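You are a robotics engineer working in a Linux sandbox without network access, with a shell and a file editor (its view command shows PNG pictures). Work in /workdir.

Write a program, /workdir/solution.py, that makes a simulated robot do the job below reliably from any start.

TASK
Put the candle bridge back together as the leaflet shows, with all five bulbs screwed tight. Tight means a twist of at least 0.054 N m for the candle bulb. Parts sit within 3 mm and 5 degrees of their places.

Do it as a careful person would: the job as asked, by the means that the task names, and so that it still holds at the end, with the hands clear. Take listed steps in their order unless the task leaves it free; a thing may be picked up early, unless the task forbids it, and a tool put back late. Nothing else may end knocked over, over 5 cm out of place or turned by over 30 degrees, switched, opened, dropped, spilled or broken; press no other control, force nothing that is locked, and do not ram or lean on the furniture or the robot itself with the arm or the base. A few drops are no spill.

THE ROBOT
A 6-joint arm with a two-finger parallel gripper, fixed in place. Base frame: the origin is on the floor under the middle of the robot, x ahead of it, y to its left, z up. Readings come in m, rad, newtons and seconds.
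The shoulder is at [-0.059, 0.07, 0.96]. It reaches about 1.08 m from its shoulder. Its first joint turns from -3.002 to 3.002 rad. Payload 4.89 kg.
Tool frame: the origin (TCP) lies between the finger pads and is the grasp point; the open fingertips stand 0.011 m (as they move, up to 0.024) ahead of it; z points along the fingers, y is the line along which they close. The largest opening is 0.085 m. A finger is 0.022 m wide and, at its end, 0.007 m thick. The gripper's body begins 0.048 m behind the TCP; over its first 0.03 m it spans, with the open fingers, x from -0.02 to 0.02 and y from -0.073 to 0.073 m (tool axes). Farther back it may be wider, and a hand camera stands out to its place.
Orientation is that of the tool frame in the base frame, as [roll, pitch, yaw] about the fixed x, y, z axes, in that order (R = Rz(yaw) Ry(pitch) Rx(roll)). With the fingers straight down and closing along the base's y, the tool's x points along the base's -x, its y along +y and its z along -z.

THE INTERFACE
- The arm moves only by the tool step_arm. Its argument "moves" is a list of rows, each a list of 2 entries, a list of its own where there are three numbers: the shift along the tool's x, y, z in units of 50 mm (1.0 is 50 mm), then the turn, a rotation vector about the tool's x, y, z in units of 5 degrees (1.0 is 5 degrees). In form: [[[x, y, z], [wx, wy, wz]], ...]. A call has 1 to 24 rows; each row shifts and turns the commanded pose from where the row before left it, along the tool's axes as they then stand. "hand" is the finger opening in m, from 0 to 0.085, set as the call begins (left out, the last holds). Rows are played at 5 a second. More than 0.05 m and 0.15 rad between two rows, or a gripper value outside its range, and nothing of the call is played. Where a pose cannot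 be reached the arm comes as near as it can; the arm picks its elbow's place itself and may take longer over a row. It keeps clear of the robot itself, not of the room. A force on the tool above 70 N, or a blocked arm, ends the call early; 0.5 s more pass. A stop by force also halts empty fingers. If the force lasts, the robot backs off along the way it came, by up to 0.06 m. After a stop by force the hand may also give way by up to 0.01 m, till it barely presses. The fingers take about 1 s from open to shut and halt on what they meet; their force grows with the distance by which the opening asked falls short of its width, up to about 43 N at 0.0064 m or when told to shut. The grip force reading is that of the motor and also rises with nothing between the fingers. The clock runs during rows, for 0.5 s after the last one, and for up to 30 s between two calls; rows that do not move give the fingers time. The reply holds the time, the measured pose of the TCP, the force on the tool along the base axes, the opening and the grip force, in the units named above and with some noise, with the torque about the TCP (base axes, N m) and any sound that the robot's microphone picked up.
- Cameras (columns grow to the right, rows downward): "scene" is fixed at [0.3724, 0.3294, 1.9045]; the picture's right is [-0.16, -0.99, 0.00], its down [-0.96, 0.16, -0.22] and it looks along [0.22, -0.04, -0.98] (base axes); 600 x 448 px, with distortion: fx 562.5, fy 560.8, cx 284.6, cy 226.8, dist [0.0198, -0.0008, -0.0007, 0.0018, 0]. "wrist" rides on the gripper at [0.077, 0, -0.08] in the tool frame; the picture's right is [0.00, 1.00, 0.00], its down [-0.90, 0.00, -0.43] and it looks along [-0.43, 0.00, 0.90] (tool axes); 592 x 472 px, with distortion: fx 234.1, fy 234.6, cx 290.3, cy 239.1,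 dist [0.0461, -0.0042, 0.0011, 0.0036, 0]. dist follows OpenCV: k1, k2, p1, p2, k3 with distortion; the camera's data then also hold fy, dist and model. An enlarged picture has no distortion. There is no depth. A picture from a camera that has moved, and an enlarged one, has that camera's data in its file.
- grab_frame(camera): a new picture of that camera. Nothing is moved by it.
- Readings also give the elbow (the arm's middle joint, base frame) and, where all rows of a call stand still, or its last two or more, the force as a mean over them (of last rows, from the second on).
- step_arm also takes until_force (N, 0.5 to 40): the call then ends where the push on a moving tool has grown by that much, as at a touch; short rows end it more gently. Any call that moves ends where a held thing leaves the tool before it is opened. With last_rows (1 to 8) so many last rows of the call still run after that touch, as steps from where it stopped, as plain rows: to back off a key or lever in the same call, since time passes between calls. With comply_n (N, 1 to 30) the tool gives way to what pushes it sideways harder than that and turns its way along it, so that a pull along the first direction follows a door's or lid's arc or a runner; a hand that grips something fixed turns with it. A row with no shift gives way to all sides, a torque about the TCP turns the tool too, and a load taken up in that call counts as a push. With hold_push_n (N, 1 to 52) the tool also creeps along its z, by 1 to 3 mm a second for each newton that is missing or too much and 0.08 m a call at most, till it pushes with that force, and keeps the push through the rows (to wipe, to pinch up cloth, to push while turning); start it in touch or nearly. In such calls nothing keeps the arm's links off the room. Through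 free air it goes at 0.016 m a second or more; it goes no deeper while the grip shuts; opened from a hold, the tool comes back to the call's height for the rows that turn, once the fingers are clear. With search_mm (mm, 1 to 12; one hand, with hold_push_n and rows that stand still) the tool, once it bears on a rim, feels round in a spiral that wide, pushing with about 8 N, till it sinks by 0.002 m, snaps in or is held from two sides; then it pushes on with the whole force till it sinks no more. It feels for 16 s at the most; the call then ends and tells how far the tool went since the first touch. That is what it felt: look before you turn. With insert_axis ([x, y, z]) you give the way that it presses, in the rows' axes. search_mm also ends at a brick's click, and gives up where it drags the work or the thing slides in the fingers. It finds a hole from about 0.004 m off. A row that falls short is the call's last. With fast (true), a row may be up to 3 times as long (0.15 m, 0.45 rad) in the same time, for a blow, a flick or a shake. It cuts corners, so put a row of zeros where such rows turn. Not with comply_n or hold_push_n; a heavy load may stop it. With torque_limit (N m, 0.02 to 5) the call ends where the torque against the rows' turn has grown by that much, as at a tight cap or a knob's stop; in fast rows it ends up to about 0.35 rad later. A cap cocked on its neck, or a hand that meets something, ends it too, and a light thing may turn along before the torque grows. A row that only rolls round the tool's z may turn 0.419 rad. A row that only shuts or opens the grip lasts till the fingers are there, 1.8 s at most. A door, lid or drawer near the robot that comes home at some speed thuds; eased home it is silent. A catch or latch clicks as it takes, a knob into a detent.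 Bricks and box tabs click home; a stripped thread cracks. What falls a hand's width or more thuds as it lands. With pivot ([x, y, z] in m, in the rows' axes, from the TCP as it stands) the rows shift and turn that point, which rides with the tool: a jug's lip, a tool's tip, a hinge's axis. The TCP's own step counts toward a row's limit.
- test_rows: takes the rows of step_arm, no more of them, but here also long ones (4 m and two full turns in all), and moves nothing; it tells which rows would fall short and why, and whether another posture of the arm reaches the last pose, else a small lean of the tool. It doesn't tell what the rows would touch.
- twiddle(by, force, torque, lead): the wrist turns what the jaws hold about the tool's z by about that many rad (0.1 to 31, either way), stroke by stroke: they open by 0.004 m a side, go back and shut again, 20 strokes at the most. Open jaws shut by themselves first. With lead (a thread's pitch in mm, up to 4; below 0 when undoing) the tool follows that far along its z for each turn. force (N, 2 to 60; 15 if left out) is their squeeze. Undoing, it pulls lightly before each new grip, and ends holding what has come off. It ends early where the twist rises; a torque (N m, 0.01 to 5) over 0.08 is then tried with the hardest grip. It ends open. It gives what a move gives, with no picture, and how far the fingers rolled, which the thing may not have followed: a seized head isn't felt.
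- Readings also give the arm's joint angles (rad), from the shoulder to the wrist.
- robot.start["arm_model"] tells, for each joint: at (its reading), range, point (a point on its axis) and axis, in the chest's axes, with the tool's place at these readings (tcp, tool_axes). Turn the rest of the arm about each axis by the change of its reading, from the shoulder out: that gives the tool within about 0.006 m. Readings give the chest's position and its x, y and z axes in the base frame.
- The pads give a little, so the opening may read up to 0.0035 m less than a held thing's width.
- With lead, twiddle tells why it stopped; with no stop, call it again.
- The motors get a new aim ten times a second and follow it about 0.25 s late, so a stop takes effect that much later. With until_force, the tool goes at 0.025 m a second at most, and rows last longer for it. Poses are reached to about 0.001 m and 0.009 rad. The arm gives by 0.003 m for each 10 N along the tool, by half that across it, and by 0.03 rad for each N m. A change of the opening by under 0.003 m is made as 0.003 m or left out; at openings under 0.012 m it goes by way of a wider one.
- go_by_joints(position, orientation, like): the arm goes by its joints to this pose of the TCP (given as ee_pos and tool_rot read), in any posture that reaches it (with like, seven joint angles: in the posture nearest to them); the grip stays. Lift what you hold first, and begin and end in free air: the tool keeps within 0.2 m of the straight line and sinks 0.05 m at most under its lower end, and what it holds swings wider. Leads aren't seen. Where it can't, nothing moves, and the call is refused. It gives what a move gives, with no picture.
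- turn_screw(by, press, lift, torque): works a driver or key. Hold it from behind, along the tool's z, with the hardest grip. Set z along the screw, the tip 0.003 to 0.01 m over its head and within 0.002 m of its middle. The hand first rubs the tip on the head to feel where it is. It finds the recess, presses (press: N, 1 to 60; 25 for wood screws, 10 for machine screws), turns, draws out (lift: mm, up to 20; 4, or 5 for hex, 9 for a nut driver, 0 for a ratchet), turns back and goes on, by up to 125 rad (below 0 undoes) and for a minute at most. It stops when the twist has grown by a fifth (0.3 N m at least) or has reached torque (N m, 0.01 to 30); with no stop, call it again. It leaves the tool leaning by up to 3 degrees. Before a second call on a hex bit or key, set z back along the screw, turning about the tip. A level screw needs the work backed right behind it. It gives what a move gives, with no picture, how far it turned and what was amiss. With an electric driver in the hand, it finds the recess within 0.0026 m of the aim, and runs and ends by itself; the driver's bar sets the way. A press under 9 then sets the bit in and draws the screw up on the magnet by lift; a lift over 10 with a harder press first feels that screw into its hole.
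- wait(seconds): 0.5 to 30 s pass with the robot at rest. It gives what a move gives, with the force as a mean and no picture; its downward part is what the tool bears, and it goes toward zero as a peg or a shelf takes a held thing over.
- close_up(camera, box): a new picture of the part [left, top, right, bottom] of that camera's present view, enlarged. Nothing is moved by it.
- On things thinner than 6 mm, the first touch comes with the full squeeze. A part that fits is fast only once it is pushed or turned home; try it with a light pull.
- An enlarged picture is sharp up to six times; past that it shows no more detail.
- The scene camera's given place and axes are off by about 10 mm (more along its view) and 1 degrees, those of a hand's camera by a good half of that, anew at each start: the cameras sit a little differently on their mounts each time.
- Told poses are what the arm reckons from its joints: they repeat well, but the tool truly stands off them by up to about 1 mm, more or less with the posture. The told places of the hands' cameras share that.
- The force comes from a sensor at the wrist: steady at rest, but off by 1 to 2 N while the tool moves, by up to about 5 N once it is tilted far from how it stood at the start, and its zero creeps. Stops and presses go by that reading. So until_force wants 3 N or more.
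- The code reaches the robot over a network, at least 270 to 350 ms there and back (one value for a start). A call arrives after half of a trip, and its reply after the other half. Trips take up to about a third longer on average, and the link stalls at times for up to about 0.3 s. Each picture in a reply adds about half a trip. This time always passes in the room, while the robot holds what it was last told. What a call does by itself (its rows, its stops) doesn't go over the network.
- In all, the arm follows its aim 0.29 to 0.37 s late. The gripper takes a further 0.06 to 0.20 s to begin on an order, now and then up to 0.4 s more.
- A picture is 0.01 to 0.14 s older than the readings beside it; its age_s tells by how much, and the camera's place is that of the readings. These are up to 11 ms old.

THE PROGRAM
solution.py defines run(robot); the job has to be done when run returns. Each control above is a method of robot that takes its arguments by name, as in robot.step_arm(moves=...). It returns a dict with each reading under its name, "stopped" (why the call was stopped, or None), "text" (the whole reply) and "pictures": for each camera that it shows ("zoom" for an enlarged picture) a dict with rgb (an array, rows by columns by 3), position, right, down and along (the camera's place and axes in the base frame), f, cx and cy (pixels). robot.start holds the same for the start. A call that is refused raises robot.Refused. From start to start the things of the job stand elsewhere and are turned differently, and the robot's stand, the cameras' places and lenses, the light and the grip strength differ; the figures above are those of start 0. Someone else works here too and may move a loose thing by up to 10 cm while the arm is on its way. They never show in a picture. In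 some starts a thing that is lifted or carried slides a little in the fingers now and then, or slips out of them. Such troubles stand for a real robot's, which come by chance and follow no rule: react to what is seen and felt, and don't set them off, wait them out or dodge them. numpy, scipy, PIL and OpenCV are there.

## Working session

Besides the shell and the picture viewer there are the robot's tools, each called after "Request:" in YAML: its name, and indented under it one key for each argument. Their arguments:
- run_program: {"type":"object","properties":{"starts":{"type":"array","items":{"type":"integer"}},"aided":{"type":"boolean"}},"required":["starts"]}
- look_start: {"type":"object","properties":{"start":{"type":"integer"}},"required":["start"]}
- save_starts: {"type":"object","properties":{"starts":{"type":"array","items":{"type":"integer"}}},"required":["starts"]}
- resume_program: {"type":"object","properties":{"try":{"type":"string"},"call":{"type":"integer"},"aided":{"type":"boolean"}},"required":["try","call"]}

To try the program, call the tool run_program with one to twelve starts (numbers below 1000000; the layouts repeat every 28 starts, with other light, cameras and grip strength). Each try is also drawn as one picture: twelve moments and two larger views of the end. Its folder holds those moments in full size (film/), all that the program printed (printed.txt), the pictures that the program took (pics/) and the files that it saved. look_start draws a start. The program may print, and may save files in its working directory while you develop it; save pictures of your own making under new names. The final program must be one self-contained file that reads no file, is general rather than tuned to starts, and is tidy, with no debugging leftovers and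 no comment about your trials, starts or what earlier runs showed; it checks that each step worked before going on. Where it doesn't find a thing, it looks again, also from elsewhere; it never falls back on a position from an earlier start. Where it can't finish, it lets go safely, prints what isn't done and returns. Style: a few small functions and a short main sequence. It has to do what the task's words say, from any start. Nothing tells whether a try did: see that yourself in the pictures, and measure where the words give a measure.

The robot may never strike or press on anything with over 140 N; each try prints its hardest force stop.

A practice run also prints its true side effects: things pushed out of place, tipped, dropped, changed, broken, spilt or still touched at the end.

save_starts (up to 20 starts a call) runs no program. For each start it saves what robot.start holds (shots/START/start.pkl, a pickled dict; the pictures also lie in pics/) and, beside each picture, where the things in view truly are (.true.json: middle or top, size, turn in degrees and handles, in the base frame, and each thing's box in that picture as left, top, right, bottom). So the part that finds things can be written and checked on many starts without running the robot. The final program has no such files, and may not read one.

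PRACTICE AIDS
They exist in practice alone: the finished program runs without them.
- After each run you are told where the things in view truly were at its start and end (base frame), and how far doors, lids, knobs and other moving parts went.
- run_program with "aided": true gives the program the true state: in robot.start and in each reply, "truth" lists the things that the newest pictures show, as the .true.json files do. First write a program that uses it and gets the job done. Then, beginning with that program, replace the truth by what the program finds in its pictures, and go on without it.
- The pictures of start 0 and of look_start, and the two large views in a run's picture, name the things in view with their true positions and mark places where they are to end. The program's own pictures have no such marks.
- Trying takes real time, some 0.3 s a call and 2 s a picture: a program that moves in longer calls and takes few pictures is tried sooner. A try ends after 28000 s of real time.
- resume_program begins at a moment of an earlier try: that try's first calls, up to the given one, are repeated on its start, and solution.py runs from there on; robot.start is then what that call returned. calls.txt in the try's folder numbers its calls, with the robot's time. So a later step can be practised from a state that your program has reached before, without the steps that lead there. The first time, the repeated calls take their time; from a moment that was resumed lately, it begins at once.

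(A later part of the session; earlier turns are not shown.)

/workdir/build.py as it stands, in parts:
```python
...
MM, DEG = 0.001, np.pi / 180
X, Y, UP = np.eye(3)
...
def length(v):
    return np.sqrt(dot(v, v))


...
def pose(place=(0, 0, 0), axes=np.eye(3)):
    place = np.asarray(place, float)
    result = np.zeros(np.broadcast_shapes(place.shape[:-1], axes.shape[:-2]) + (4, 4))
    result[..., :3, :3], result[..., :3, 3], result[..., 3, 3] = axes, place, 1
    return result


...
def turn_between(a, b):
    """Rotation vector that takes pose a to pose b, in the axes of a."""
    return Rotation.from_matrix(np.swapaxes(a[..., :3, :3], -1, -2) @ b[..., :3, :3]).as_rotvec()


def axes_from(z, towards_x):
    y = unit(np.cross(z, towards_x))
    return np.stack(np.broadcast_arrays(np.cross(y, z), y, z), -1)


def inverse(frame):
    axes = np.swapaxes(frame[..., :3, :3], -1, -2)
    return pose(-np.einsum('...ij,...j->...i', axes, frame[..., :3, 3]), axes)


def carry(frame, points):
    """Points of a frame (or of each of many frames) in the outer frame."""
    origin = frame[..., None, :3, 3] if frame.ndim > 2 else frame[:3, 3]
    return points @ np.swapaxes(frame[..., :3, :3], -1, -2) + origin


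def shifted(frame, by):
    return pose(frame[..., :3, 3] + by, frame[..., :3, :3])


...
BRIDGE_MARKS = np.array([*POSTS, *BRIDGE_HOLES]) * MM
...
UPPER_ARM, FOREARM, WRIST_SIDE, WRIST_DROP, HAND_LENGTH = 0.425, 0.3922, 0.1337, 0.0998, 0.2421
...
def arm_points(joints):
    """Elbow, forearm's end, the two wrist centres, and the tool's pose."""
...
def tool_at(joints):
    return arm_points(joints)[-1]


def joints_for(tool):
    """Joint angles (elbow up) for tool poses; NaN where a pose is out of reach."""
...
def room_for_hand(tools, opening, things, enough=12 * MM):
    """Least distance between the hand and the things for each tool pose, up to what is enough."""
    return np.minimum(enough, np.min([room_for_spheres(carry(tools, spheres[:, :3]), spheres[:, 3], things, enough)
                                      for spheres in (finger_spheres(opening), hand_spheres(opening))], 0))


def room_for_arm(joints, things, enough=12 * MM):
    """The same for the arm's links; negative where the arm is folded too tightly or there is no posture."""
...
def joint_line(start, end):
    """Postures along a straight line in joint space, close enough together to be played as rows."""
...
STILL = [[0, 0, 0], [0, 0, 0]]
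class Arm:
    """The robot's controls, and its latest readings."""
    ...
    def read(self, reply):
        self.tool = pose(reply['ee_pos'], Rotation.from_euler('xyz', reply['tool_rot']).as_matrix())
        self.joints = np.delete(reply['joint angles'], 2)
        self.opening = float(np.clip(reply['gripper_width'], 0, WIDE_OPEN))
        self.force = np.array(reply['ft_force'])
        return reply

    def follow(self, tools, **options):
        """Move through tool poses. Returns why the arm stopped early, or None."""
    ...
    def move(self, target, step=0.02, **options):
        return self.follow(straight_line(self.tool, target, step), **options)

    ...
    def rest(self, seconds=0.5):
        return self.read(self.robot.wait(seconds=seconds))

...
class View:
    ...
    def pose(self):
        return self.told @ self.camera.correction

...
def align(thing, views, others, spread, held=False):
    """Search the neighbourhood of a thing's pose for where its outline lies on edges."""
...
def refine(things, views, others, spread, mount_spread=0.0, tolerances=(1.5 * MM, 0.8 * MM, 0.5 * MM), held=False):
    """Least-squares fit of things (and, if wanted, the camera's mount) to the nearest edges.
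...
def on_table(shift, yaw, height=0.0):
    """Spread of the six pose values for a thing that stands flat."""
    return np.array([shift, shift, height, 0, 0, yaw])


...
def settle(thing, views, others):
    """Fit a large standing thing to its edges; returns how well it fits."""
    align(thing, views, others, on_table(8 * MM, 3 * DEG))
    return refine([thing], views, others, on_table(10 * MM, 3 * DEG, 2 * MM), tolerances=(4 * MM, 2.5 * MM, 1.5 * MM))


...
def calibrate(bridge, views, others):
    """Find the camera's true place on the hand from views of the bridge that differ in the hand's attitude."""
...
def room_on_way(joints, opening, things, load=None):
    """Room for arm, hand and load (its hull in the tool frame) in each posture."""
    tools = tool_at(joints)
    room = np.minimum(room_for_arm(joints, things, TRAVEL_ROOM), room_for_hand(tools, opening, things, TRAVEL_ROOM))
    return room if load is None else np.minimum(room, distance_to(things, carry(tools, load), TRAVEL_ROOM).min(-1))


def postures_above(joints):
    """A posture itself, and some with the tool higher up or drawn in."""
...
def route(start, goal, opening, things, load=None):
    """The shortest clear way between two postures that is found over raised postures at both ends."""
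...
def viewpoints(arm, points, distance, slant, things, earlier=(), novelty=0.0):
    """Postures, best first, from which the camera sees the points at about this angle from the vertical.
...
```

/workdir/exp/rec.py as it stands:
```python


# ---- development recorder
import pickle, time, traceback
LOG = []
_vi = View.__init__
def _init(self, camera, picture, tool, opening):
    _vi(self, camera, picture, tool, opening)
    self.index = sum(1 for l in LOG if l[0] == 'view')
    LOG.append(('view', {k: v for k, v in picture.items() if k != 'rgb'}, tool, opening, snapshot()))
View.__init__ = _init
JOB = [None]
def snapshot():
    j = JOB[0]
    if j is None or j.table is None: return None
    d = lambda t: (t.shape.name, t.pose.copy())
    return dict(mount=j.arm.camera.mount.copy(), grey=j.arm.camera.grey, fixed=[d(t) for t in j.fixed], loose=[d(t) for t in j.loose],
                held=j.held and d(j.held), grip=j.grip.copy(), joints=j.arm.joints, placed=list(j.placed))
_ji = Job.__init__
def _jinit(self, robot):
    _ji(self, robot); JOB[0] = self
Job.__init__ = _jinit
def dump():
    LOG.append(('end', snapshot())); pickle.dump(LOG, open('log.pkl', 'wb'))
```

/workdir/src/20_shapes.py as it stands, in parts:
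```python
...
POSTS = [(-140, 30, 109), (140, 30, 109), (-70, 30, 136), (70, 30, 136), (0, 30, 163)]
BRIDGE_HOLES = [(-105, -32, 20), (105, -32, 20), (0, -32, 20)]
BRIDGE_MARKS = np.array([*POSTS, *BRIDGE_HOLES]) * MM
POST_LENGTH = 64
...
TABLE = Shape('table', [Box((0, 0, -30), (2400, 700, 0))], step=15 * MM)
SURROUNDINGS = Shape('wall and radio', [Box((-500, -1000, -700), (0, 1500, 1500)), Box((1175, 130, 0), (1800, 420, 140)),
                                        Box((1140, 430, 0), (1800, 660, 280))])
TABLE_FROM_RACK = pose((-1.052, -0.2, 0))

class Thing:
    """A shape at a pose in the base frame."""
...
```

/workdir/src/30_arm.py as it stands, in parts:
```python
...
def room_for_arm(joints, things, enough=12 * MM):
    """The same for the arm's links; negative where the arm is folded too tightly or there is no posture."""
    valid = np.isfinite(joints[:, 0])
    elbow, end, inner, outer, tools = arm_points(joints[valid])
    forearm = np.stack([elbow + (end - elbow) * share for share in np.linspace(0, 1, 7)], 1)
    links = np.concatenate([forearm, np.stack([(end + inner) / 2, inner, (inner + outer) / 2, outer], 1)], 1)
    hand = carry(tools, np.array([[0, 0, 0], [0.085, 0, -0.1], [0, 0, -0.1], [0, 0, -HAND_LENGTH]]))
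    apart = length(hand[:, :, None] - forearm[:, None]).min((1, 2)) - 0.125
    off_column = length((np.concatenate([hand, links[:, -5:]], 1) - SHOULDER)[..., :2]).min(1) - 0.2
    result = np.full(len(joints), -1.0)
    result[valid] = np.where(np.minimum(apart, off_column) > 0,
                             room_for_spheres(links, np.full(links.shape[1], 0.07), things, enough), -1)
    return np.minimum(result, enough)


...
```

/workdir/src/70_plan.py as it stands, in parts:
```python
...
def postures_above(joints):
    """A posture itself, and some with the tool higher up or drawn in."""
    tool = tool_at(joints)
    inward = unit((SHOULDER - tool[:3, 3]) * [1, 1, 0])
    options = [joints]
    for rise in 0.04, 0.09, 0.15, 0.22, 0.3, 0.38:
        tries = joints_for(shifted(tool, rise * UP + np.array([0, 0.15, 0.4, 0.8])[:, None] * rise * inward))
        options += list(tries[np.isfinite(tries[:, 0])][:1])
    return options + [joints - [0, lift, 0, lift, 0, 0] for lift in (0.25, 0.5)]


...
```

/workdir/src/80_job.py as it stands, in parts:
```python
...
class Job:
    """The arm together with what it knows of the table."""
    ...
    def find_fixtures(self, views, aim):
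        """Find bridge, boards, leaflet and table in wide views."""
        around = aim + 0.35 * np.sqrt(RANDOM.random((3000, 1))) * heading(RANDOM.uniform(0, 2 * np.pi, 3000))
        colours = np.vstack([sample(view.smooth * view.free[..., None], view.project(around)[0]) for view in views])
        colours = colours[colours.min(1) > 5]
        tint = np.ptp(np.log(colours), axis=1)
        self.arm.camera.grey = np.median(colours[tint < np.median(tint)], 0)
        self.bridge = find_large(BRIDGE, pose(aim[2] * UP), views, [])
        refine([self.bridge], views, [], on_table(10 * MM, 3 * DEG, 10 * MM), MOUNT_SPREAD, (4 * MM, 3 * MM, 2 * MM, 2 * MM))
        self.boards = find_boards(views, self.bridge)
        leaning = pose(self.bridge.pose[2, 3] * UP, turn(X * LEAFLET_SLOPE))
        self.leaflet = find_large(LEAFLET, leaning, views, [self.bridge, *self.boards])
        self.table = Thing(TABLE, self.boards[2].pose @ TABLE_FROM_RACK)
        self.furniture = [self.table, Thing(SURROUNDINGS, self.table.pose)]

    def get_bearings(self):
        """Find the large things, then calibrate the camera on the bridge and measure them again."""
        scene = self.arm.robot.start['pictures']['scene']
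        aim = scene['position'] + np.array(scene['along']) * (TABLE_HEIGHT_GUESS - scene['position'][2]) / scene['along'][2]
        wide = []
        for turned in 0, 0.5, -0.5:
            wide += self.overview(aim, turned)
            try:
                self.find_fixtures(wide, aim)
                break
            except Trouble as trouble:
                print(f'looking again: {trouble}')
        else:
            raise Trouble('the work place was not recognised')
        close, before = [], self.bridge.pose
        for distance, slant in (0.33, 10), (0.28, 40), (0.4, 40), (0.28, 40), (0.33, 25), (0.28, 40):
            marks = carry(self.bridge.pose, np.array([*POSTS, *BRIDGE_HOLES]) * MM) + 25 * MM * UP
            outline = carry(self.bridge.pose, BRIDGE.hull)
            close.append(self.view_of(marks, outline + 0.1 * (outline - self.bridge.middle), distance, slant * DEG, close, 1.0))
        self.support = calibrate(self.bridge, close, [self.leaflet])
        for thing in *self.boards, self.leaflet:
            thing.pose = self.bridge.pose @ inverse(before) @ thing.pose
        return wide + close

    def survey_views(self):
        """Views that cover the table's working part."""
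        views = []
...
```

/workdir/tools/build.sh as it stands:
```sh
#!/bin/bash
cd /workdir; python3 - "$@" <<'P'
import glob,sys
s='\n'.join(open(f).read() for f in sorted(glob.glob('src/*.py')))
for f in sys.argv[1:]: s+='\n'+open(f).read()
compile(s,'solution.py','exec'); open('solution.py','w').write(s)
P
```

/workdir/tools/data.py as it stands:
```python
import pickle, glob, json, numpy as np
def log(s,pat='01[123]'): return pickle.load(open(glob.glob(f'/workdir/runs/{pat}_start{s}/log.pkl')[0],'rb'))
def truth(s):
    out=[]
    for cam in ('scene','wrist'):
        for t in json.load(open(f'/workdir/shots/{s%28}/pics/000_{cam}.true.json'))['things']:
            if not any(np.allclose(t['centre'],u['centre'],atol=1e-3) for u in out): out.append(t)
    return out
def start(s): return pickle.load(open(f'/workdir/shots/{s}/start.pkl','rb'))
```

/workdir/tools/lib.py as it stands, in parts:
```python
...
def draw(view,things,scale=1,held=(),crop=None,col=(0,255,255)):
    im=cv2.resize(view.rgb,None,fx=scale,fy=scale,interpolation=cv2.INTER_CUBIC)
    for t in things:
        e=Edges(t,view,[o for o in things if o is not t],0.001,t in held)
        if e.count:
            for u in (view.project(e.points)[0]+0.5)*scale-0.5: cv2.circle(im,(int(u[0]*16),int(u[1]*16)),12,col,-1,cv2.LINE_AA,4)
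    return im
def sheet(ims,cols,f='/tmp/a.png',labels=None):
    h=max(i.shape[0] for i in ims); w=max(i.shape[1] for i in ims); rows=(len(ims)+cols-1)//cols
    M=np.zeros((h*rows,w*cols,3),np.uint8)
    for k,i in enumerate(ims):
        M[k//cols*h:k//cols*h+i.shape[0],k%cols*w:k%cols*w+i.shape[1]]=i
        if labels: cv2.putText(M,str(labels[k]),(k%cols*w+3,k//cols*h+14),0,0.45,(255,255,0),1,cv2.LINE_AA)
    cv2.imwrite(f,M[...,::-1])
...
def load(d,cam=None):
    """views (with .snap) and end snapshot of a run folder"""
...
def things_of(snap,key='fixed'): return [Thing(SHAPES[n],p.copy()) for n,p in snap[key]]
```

View /tmp/a.png

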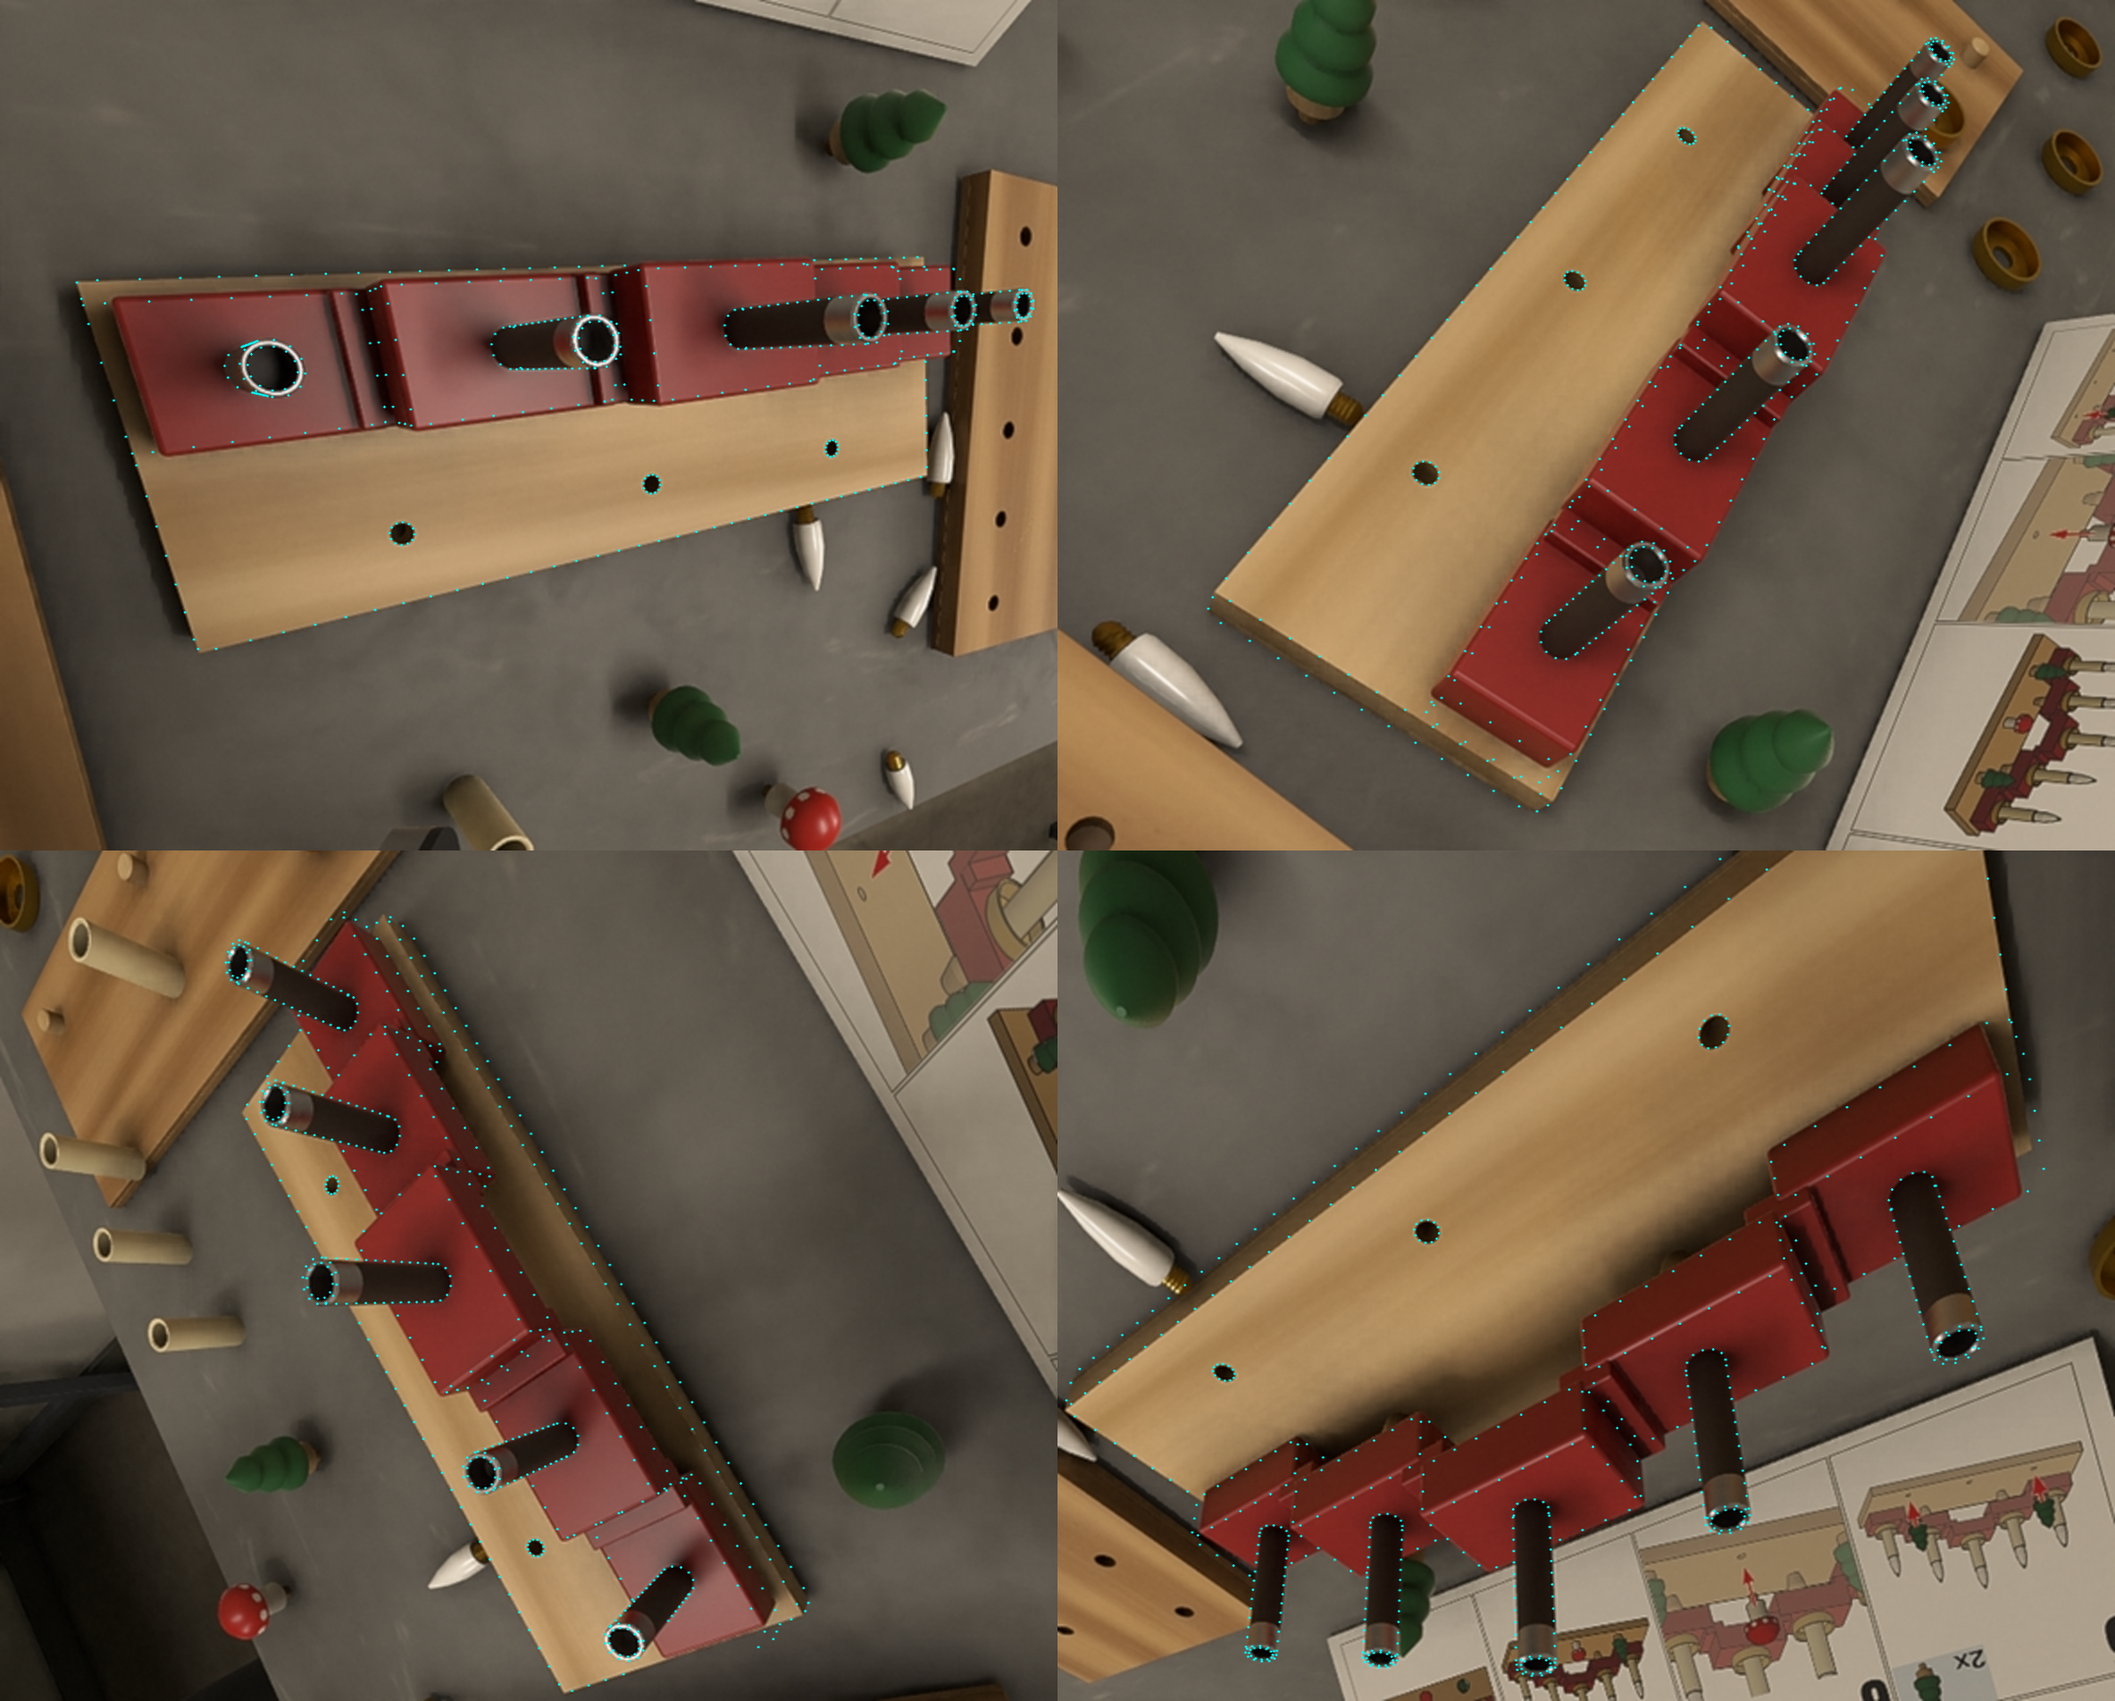

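```bash
cd /workdir; cat > /tmp/t2.py <<'E'
exec(open('/workdir/tools/lib.py').read())
V,end=load('014_start10')
T=things_of(end); bridge=T[0]
class A: pass
arm=A(); arm.joints=end['joints']; arm.camera_on_tool=inverse(V[0].tool)@V[0].told
print(arm.joints, V[-1].tool, joints_for(V[-1].tool))
marks = carry(bridge.pose, BRIDGE_MARKS) + 25 * MM * UP
vp=viewpoints(arm,marks,0.33,25*DEG,T,V[3:],1.0)
print(len(vp)); print(vp[:4])
print(room_on_way(arm.joints[None],0.085,T), room_for_arm(arm.joints[None],T,0.03))
for j in vp[:4]:
    try: print(len(route(arm.joints,j,0.085,T)))
    except Trouble as t: print(t)
E
python3 /tmp/t2.py
```

```text
[ 0.314  0.754  0.81   1.04   1.822 -2.197] [[ 0.821 -0.422 -0.383  0.658]
 [-0.558 -0.734 -0.387  0.271]
 [-0.118  0.532 -0.838  1.019]
 [ 0.     0.     0.     1.   ]] [ 0.314  0.755  0.808  1.04   1.823 -2.197]
761
[[ 0.536 -0.052  2.122  2.473  2.18   0.932]
 [ 0.484 -0.166  2.323  2.715  2.119  1.531]
 [ 0.705 -0.159  2.01   2.135  2.237  1.129]
 [ 0.635  0.096  1.982  2.318  2.3    0.383]]
[0.025] [0.03]
no clear way for the arm
no clear way for the arm
no clear way for the arm
no clear way for the arm
```

```bash
cd /workdir; cat >> /tmp/t2.py <<'E'
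g=vp[0]
for a in postures_above(arm.joints): print(a, tool_at(a)[:3,3], room_on_way(a[None],0.085,T))
for a in postures_above(g): print(a, tool_at(a)[:3,3], room_on_way(a[None],0.085,T))
J=np.linspace(arm.joints,g,15); print(room_for_arm(J,T,0.03)); print(room_for_hand(tool_at(J),0.085,T,0.03))
elbow, end_, inner, outer, tools = arm_points(J)
forearm = np.stack([elbow + (end_ - elbow) * share for share in np.linspace(0, 1, 7)], 1)
hand = carry(tools, np.array([[0, 0, 0], [0.085, 0, -0.1], [0, 0, -0.1], [0, 0, -HAND_LENGTH]]))
print(length(hand[:, :, None] - forearm[:, None]).min(2))
E
python3 /tmp/t2.py | tail -42
```

```text
 [ 0.705 -0.159  2.01   2.135  2.237  1.129]
 [ 0.635  0.096  1.982  2.318  2.3    0.383]]
[0.025] [0.03]
no clear way for the arm
no clear way for the arm
no clear way for the arm
no clear way for the arm
[ 0.314  0.754  0.81   1.04   1.822 -2.197] [0.658 0.271 1.02 ] [0.025]
[ 0.314  0.762  0.693  0.931  1.822 -2.197] [0.658 0.271 1.06 ] [0.025]
[ 0.314  0.804  0.49   0.769  1.822 -2.197] [0.658 0.271 1.11 ] [0.025]
[ 0.311  0.801  0.33   0.608  1.824 -2.2  ] [0.637 0.262 1.17 ] [0.025]
[ 0.3    0.628  0.443  0.55   1.829 -2.21 ] [0.577 0.235 1.24 ] [0.025]
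[ 0.263  0.236  0.804  0.529  1.847 -2.243] [0.439 0.172 1.32 ] [0.025]
[ 0.241  0.221  0.568  0.283  1.858 -2.263] [0.381 0.146 1.4  ] [0.025]
[ 0.314  0.504  0.81   0.79   1.822 -2.197] [0.564 0.241 1.179] [0.025]
[ 0.314  0.254  0.81   0.54   1.822 -2.197] [0.436 0.199 1.309] [0.025]
[ 0.536 -0.052  2.122  2.473  2.18   0.932] [0.485 0.247 1.053] [0.025]
[ 0.536 -0.098  2.052  2.356  2.18   0.932] [0.485 0.247 1.093] [0.025]
[ 0.536 -0.138  1.952  2.216  2.18   0.932] [0.485 0.247 1.143] [0.025]
[ 0.536 -0.162  1.817  2.057  2.18   0.932] [0.485 0.247 1.203] [0.025]
[ 0.536 -0.161  1.638  1.879  2.18   0.932] [0.485 0.247 1.273] [0.025]
[ 0.536 -0.124  1.398  1.676  2.18   0.932] [0.485 0.247 1.353] [0.025]
[ 0.536 -0.047  1.106  1.462  2.18   0.932] [0.485 0.247 1.433] [0.025]
[ 0.536 -0.302  2.122  2.223  2.18   0.932] [0.426 0.212 1.125] [0.025]
[ 0.536 -0.552  2.122  1.973  2.18   0.932] [0.354 0.169 1.178] [-1.]
[ 0.03  0.03  0.03  0.03  0.03 -1.   -1.   -1.   -1.    0.03  0.03  0.03  0.03  0.03  0.03]
[0.03 0.03 0.03 0.03 0.03 0.03 0.03 0.03 0.03 0.03 0.03 0.03 0.03 0.03 0.03]
[[0.265 0.195 0.196 0.167]
 [0.262 0.177 0.194 0.167]
 [0.259 0.16  0.192 0.167]
 [0.256 0.144 0.189 0.167]
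 [0.253 0.131 0.187 0.167]
 [0.25  0.121 0.184 0.167]
 [0.247 0.116 0.182 0.167]
 [0.244 0.116 0.179 0.167]
 [0.241 0.122 0.177 0.167]
 [0.238 0.131 0.174 0.167]
 [0.235 0.144 0.172 0.167]
 [0.231 0.157 0.17  0.167]
 [0.228 0.171 0.167 0.167]
 [0.225 0.184 0.165 0.167]
 [0.222 0.196 0.162 0.167]]
```

```bash
cd /workdir; python3 - <<'E'
s=open('src/30_arm.py').read()
s=s.replace("apart = length(hand[:, :, None] - forearm[:, None]).min((1, 2)) - 0.125","apart = (length(hand[:, :, None] - forearm[:, None]).min(2) - [0.125, 0.1, 0.125, 0.125]).min(1)")
open('src/30_arm.py','w').write(s)
s=open('src/70_plan.py').read()
s=s.replace("""    return options + [joints - [0, lift, 0, lift, 0, 0] for lift in (0.25, 0.5)]""","""    swing, lift, bend, _, _, roll = joints
    options += [np.array([swing, lift - back, bend, lift - back + bend, np.pi / 2, roll]) for back in (0.25, 0.5)]
    return options + [joints - [0, back, 0, back, 0, 0] for back in (0.25, 0.5)]""")
s=s.replace("and some with the tool higher up or drawn in.","and some with the tool higher up, drawn in or set upright.")
open('src/70_plan.py','w').write(s)
E
cat > /tmp/t1.py <<'E'
exec(open('/workdir/tools/lib.py').read())
ims=[]
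for st in (0,20,23):
    V,end=load(f'014_start{st}')
    s=V[3].snap; V[0].camera.mount=s['mount'].copy()
    T=things_of(s); bridge=T[0]; others=[T[4]]; before=bridge.pose
    calibrate(bridge,V[3:9],others)
    for t in T[1:6]: t.pose=bridge.pose@inverse(before)@t.pose
    for t in T[1:5]:
        p0=t.pose; sup=settle(t,V,T[:5]); sup2=refine([t],V,T[:5],on_table(3*MM,1*DEG,2*MM)); print(t.shape.name,'%.2f %.2f'%(sup,sup2),(t.pose-p0)[:3,3]*1e3,t.pose[2,3])
    tab=T[5]; p0=tab.pose
    align(tab,V,T[:5],on_table(20*MM,1.5*DEG)); print(settle(tab,V,T[:5]), (inverse(T[3].pose)@tab.pose)[:3], tab.pose[2,3])
    ims+=[draw(v,T[:6]) for v in (V[0],V[2],V[9],V[10])]
sheet(ims,4)
E
python3 /tmp/t1.py
```

```text
peg board 0.68 0.59 [-0.981  0.198 -0.559] 0.7408424475721025
hole board 0.88 0.80 [-2.446  2.423 -2.269] 0.7412960704284315
valve rack 0.89 0.85 [-4.144  6.547 -2.76 ] 0.7399852595528393
leaflet 0.89 0.83 [-10.509   6.326   1.815] 0.7460082389433437
0.5800316957210776 [[ 1.     0.002  0.    -1.071]
 [-0.002  1.     0.    -0.197]
 [ 0.     0.     1.     0.001]] 0.7406514147452955
peg board 0.65 0.59 [ 0.005  0.847 -2.018] 0.7393782283691321
hole board 0.94 0.87 [ 0.19  -0.231 -0.688] 0.7397434883505444
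valve rack 0.93 0.90 [ 0.955  0.12  -0.774] 0.7405753336980726
leaflet 0.93 0.90 [-1.943  0.717 -0.921] 0.744980207214847
0.7808219178082192 [[ 1.     0.002  0.    -1.071]
 [-0.002  1.     0.    -0.198]
 [ 0.     0.     1.    -0.001]] 0.7393204492064246
peg board 0.65 0.57 [ 1.046 -0.077  0.276] 0.7410476275612552
hole board 0.84 0.74 [-2.609 -0.622  1.049] 0.7397894206257613
valve rack 0.92 0.80 [-3.632 -0.595  2.668] 0.7411471760457764
leaflet 0.96 0.92 [-0.534 -1.042 -2.199] 0.7460071884910161
0.7165109034267912 [[ 1.     0.002  0.    -1.071]
 [-0.002  1.     0.    -0.198]
 [ 0.     0.     1.    -0.002]] 0.739041327302775
```

View /tmp/a.png

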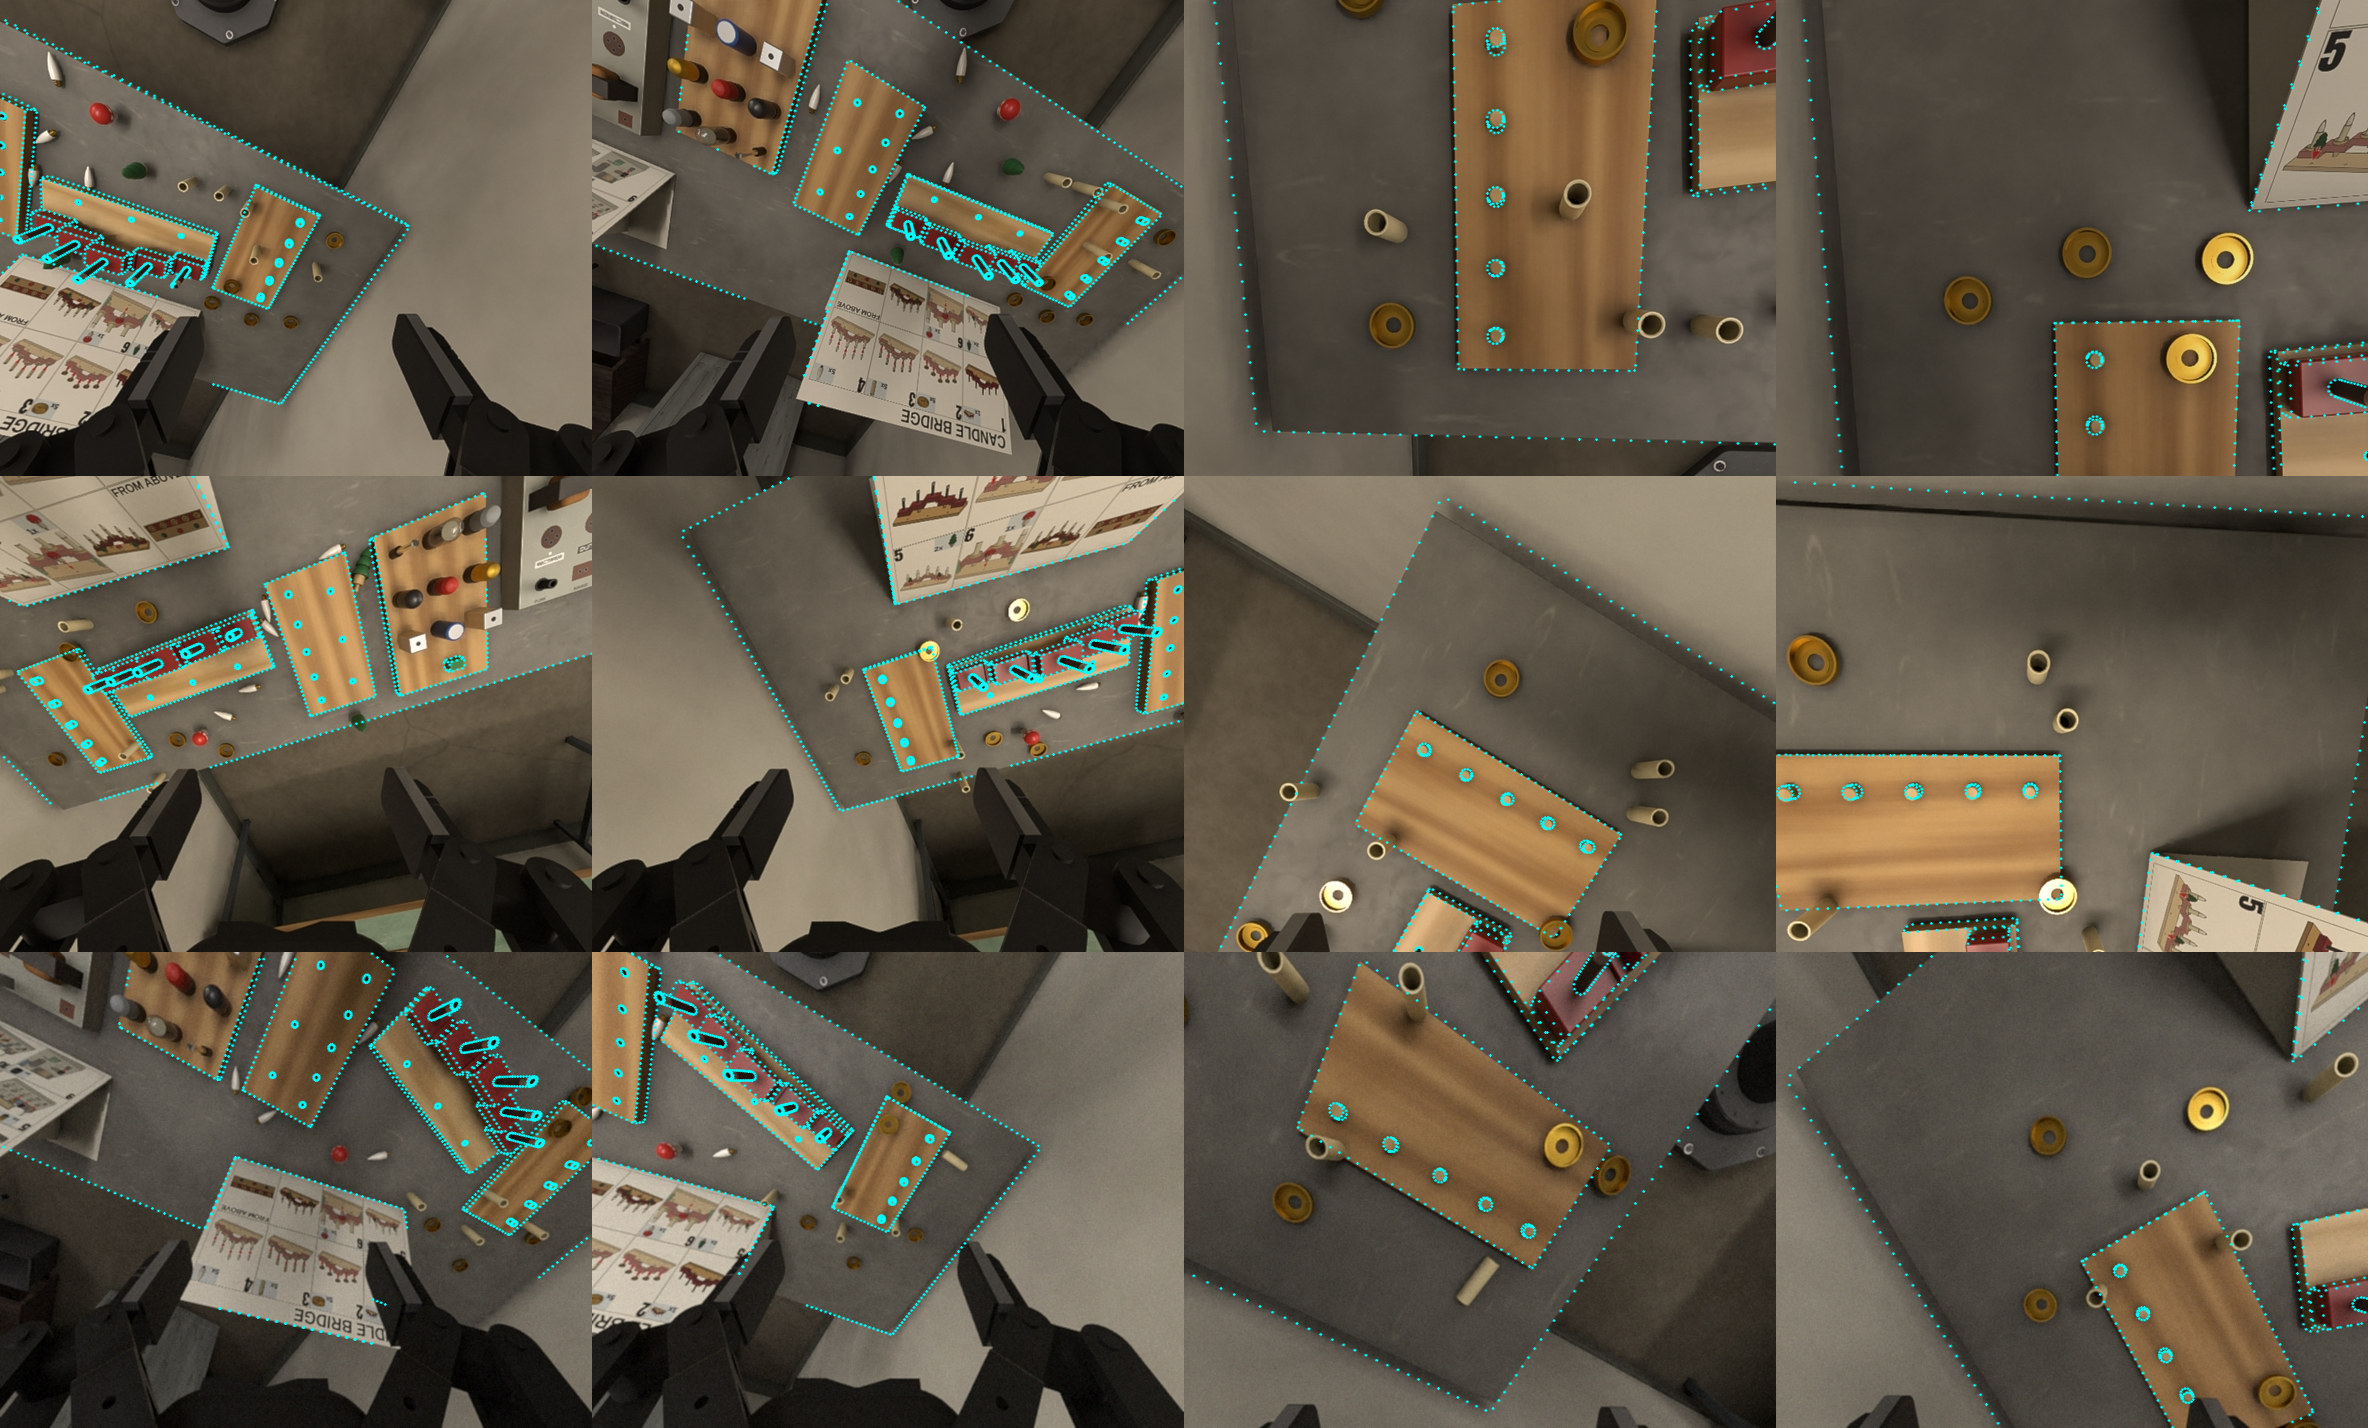

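```bash
cd /workdir; python3 - <<'E'
s=open('src/20_shapes.py').read()
s=s.replace("TABLE_FROM_RACK = pose((-1.052, -0.2, 0))","TABLE_FROM_RACK = pose((-1.052, -0.198, 0))")
open('src/20_shapes.py','w').write(s)
s=open('src/80_job.py').read()
s=s.replace("""        self.table = Thing(TABLE, self.boards[2].pose @ TABLE_FROM_RACK)
        self.furniture = [self.table, Thing(SURROUNDINGS, self.table.pose)]
""","""        self.locate_table()

    def locate_table(self):
        \"\"\"The valve rack is fixed to the table, and the bridge stands on it.\"\"\"
        frame = self.boards[2].pose @ TABLE_FROM_RACK
        frame[2, 3] = self.bridge.pose[2, 3]
        self.table = Thing(TABLE, frame)
        self.furniture = [self.table, Thing(SURROUNDINGS, frame)]
""")
s=s.replace("np.array([*POSTS, *BRIDGE_HOLES]) * MM","BRIDGE_MARKS")
s=s.replace("""        for thing in *self.boards, self.leaflet:
            thing.pose = self.bridge.pose @ inverse(before) @ thing.pose
        return wide + close
""","""        for thing in *self.boards, self.leaflet:
            thing.pose = self.bridge.pose @ inverse(before) @ thing.pose
            settle(thing, wide + close, [self.bridge, *self.boards, self.leaflet])
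        self.locate_table()
        return wide + close
""")
open('src/80_job.py','w').write(s)
E
cat > exp/e7.py <<'E'
def run(robot):
    job = Job(robot); t0=time.time()
    np.set_printoptions(suppress=True, precision=2, linewidth=150)
    try:
        V = job.get_bearings()
        V += job.survey_views()
        print('sup %.2f'%job.support, np.round(job.arm.camera.mount*1e3,1), np.round(job.bridge.pose[:3,3]*1e3,1), 'cpu %.0f real %.0f'%(time.process_time(),time.time()-t0))
        arm=job.arm
        if TEST:
            for d in ([.03,.02,-.02],[-.004,.003,0]):
                goal=shifted(arm.tool,np.array(d)); err=lambda: np.r_[(arm.tool-goal)[:3,3],turn_between(goal,arm.tool)]*1e3
                for k in range(3):
                    arm.move(goal); a=err(); arm.rest(); b=err(); arm.rest(); print(a,b,err())
    except Exception: traceback.print_exc()
    dump()
TEST=True
E
tools/build.sh exp/rec.py exp/e7.py
```

```text
(no output)
```

Request:
run_program:
  starts: [0,10]

```text
start 0: the program ran to its end; ended at 99 s after 51 calls; force stops 0; side effects: none; picture: runs/015_start0/film.png
truly, at the start (base frame, m): candle bridge middle [0.726, 0.238, 0.821], turned -85.0 degrees; drip ring middle [0.851, 0.568, 0.746], turned 28.0 degrees; candle sleeve middle [0.551, 0.391, 0.77], turned -150.0 degrees; drip ring middle [0.552, 0.653, 0.746], turned 87.0 degrees; candle sleeve middle [0.645, 0.502, 0.782], turned -72.0 degrees; drip ring middle [0.843, 0.456, 0.746], turned -101.0 degrees; candle sleeve middle [0.632, 0.648, 0.77], turned -111.0 degrees; drip ring middle [0.814, 0.668, 0.746], turned -153.0 degrees; candle sleeve middle [0.556, 0.448, 0.782], turned -62.0 degrees; drip ring middle [0.765, 0.485, 0.758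], turned -90.0 degrees; candle sleeve middle [0.563, 0.325, 0.77], turned -100.0 degrees; fir tree middle [0.582, 0.229, 0.777], turned -32.0 degrees; toadstool middle [0.508, 0.161, 0.768], turned -94.0 degrees; fir tree middle [0.848, 0.117, 0.777], turned 10.0 degrees; candle bulb middle [0.641, -0.155, 0.748], turned -179.0 degrees; candle bulb middle [0.649, 0.134, 0.747], turned 100.0 degrees
truly, at the end (base frame, m): candle bridge middle [0.726, 0.238, 0.821], turned -85.0 degrees; drip ring middle [0.851, 0.568, 0.746], turned 28.0 degrees; candle sleeve middle [0.551, 0.391, 0.77], turned -150.0 degrees; drip ring middle [0.552, 0.653, 0.746], turned 87.0 degrees; candle sleeve middle [0.645, 0.502, 0.782], turned -72.0 degrees; drip ring middle [0.843, 0.456, 0.746], turned -101.0 degrees; candle sleeve middle [0.632, 0.648, 0.77], turned -111.0 degrees; drip ring middle [0.814, 0.668, 0.746], turned -153.0 degrees; candle sleeve middle [0.556, 0.448, 0.782], turned -62.0 degrees; drip ring middle [0.765, 0.485, 0.758], turned -90.0 degrees; candle sleeve middle [0.563, 0.325, 0.77], turned -100.0 degrees; fir tree middle [0.582, 0.229, 0.777], turned -32.0 degrees; toadstool middle [0.508, 0.161, 0.768], turned -94.0 degrees; fir tree middle [0.848, 0.117, 0.777], turned 10.0 degrees; candle bulb middle [0.641, -0.155, 0.748], turned -179.0 degrees; candle bulb middle [0.649, 0.134, 0.747], turned 100.0 degrees
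sup 0.69 [-1.4 -6.4  6.1 15.8  3.   8.1] [725.2 238.9 741.6] cpu 7 real 49
[-0.3 -0.1  0.2  0.   0.   0. ] [-0.4 -0.2  0.2  0.   0.   0. ] [-0.4 -0.2  0.2  0.   0.   0. ]
[-0.4 -0.2  0.2  0.   0.   0. ] [-0.4 -0.2  0.2  0.   0.   0. ] [-0.4 -0.2  0.2  0.   0.   0. ]
[ 0.7 -0.1  0.   0.   0.   0. ] [ 0.7 -0.1  0.   0.   0.   0. ] [ 0.7 -0.1  0.   0.   0.   0. ]
[ 0.1  0.2 -0.5  0.   0.   0. ] [ 0.   0.2 -0.5  0.   0.   0. ] [ 0.   0.2 -0.5  0.   0.   0. ]
[0.2 0.  0.5 0.  0.  0. ] [0.2 0.  0.4 0.  0.  0. ] [0.2 0.  0.4 0.  0.  0. ]
[ 0.1  0.  -0.5  0.   0.   0. ] [ 0.1  0.1 -0.5  0.   0.   0. ] [ 0.1  0.1 -0.5  0.   0.   0. ]

start 10: the program ran to its end; ended at 99 s after 51 calls; force stops 0; side effects: none; picture: runs/015_start10/film.png
truly, at the start (base frame, m): candle bridge middle [0.608, 0.179, 0.821], turned -169.0 degrees; drip ring middle [0.547, 0.45, 0.746], turned 36.0 degrees; candle sleeve middle [0.631, 0.381, 0.77], turned 160.0 degrees; drip ring middle [0.856, 0.692, 0.746], turned -44.0 degrees; candle sleeve middle [0.778, 0.371, 0.77], turned 148.0 degrees; drip ring middle [0.882, 0.572, 0.746], turned 93.0 degrees; candle sleeve middle [0.57, 0.666, 0.77], turned -148.0 degrees; drip ring middle [0.491, 0.696, 0.746], turned 148.0 degrees; candle sleeve middle [0.617, 0.639, 0.782], turned 41.0 degrees; drip ring middle [0.809, 0.618, 0.746], turned -117.0 degrees; candle sleeve middle [0.792, 0.315, 0.77], turned -30.0 degrees; fir tree middle [0.515, -0.045, 0.787], turned -90.0 degrees; toadstool middle [0.436, -0.071, 0.768], turned 78.0 degrees; candle bulb middle [0.494, -0.099, 0.748], turned 165.0 degrees; candle bulb middle [0.415, -0.01, 0.748], turned -79.0 degrees; candle bulb middle [0.768, -0.035, 0.748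], turned 97.0 degrees
truly, at the end (base frame, m): candle bridge middle [0.608, 0.179, 0.821], turned -169.0 degrees; drip ring middle [0.547, 0.45, 0.746], turned 36.0 degrees; candle sleeve middle [0.631, 0.381, 0.77], turned 160.0 degrees; drip ring middle [0.856, 0.692, 0.746], turned -44.0 degrees; candle sleeve middle [0.778, 0.371, 0.77], turned 148.0 degrees; drip ring middle [0.882, 0.572, 0.746], turned 93.0 degrees; candle sleeve middle [0.57, 0.666, 0.77], turned -148.0 degrees; drip ring middle [0.491, 0.696, 0.746], turned 148.0 degrees; candle sleeve middle [0.617, 0.639, 0.782], turned 41.0 degrees; drip ring middle [0.809, 0.618, 0.746], turned -117.0 degrees; candle sleeve middle [0.792, 0.315, 0.77], turned -30.0 degrees; fir tree middle [0.515, -0.045, 0.787], turned -90.0 degrees; toadstool middle [0.436, -0.071, 0.768], turned 78.0 degrees; fir tree middle [0.824, -0.006, 0.777], turned 12.0 degrees; candle bulb middle [0.494, -0.099, 0.748], turned 165.0 degrees; candle bulb middle [0.415, -0.01, 0.748], turned -79.0 degrees
sup 0.71 [-2.5 -2.2 -1.6 -4.6 -4.2 -2.1] [608.4 180.  741.2] cpu 9 real 51
[-0.3   0.1   0.1   1.91  0.12  0.99] [-0.4  -0.1   0.2   1.91  0.12  0.99] [-0.4  -0.2   0.2   1.91  0.12  0.99]
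[-0.4  -0.2   0.2   1.91  0.12  0.99] [-0.4  -0.1   0.2   1.91  0.12  0.99] [-0.4  -0.2   0.2   1.91  0.12  0.99]
[0.6  0.8  0.2  1.91 0.12 0.99] [0.6  0.8  0.1  1.91 0.12 0.99] [0.6  0.8  0.1  1.91 0.12 0.99]
[ 0.1 -1.   0.1  0.   0.   0. ] [ 0.1 -1.1  0.   0.   0.   0. ] [ 0.1 -1.1  0.   0.   0.   0. ]
[-0.3  0.2 -0.1  0.   0.   0. ] [-0.3  0.2 -0.1  0.   0.   0. ] [-0.3  0.2 -0.1  0.   0.   0. ]
[-0.3  0.1 -0.1  0.   0.   0. ] [-0.3  0.2 -0.1  0.   0.   0. ] [-0.3  0.2 -0.1  0.   0.   0. ]
```

```bash
cd /workdir; cat > exp/e8.py <<'E'
def run(robot):
    np.set_printoptions(suppress=True, precision=1, linewidth=170)
    arm=Arm(robot)
    goal=joints_for(pose([.6,.3,1.1],axes_from(-UP,-X)))
    arm.follow(tool_at(joint_line(arm.joints,goal))); arm.rest(); t0=arm.tool
    def go(rows):
        arm.read(robot.step_arm(moves=[[list(np.array(r)/50),[0,0,0]] for r in rows]+[STILL])); return (inverse(t0)@arm.tool)[:3,3]*1e3
    for d in ([.2,0,0],[-.2,0,0],[0,.2,0],[0,0,.2]):
        print(d); print(np.array([go([d]) for k in range(12)]).T)
    print('detours'); 
    for away in ([0,0,-5],[5,0,0],[3,3,-3]):
        t0=arm.tool
        print(np.array([go([away,-np.array(away)+[.2,0,0]]) for k in range(10)]).T)
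    t0=arm.tool
    print(np.array([go([[0,0,2]]) for k in range(12)]).T)
E
tools/build.sh exp/e8.py
```

```text
(no output)
```

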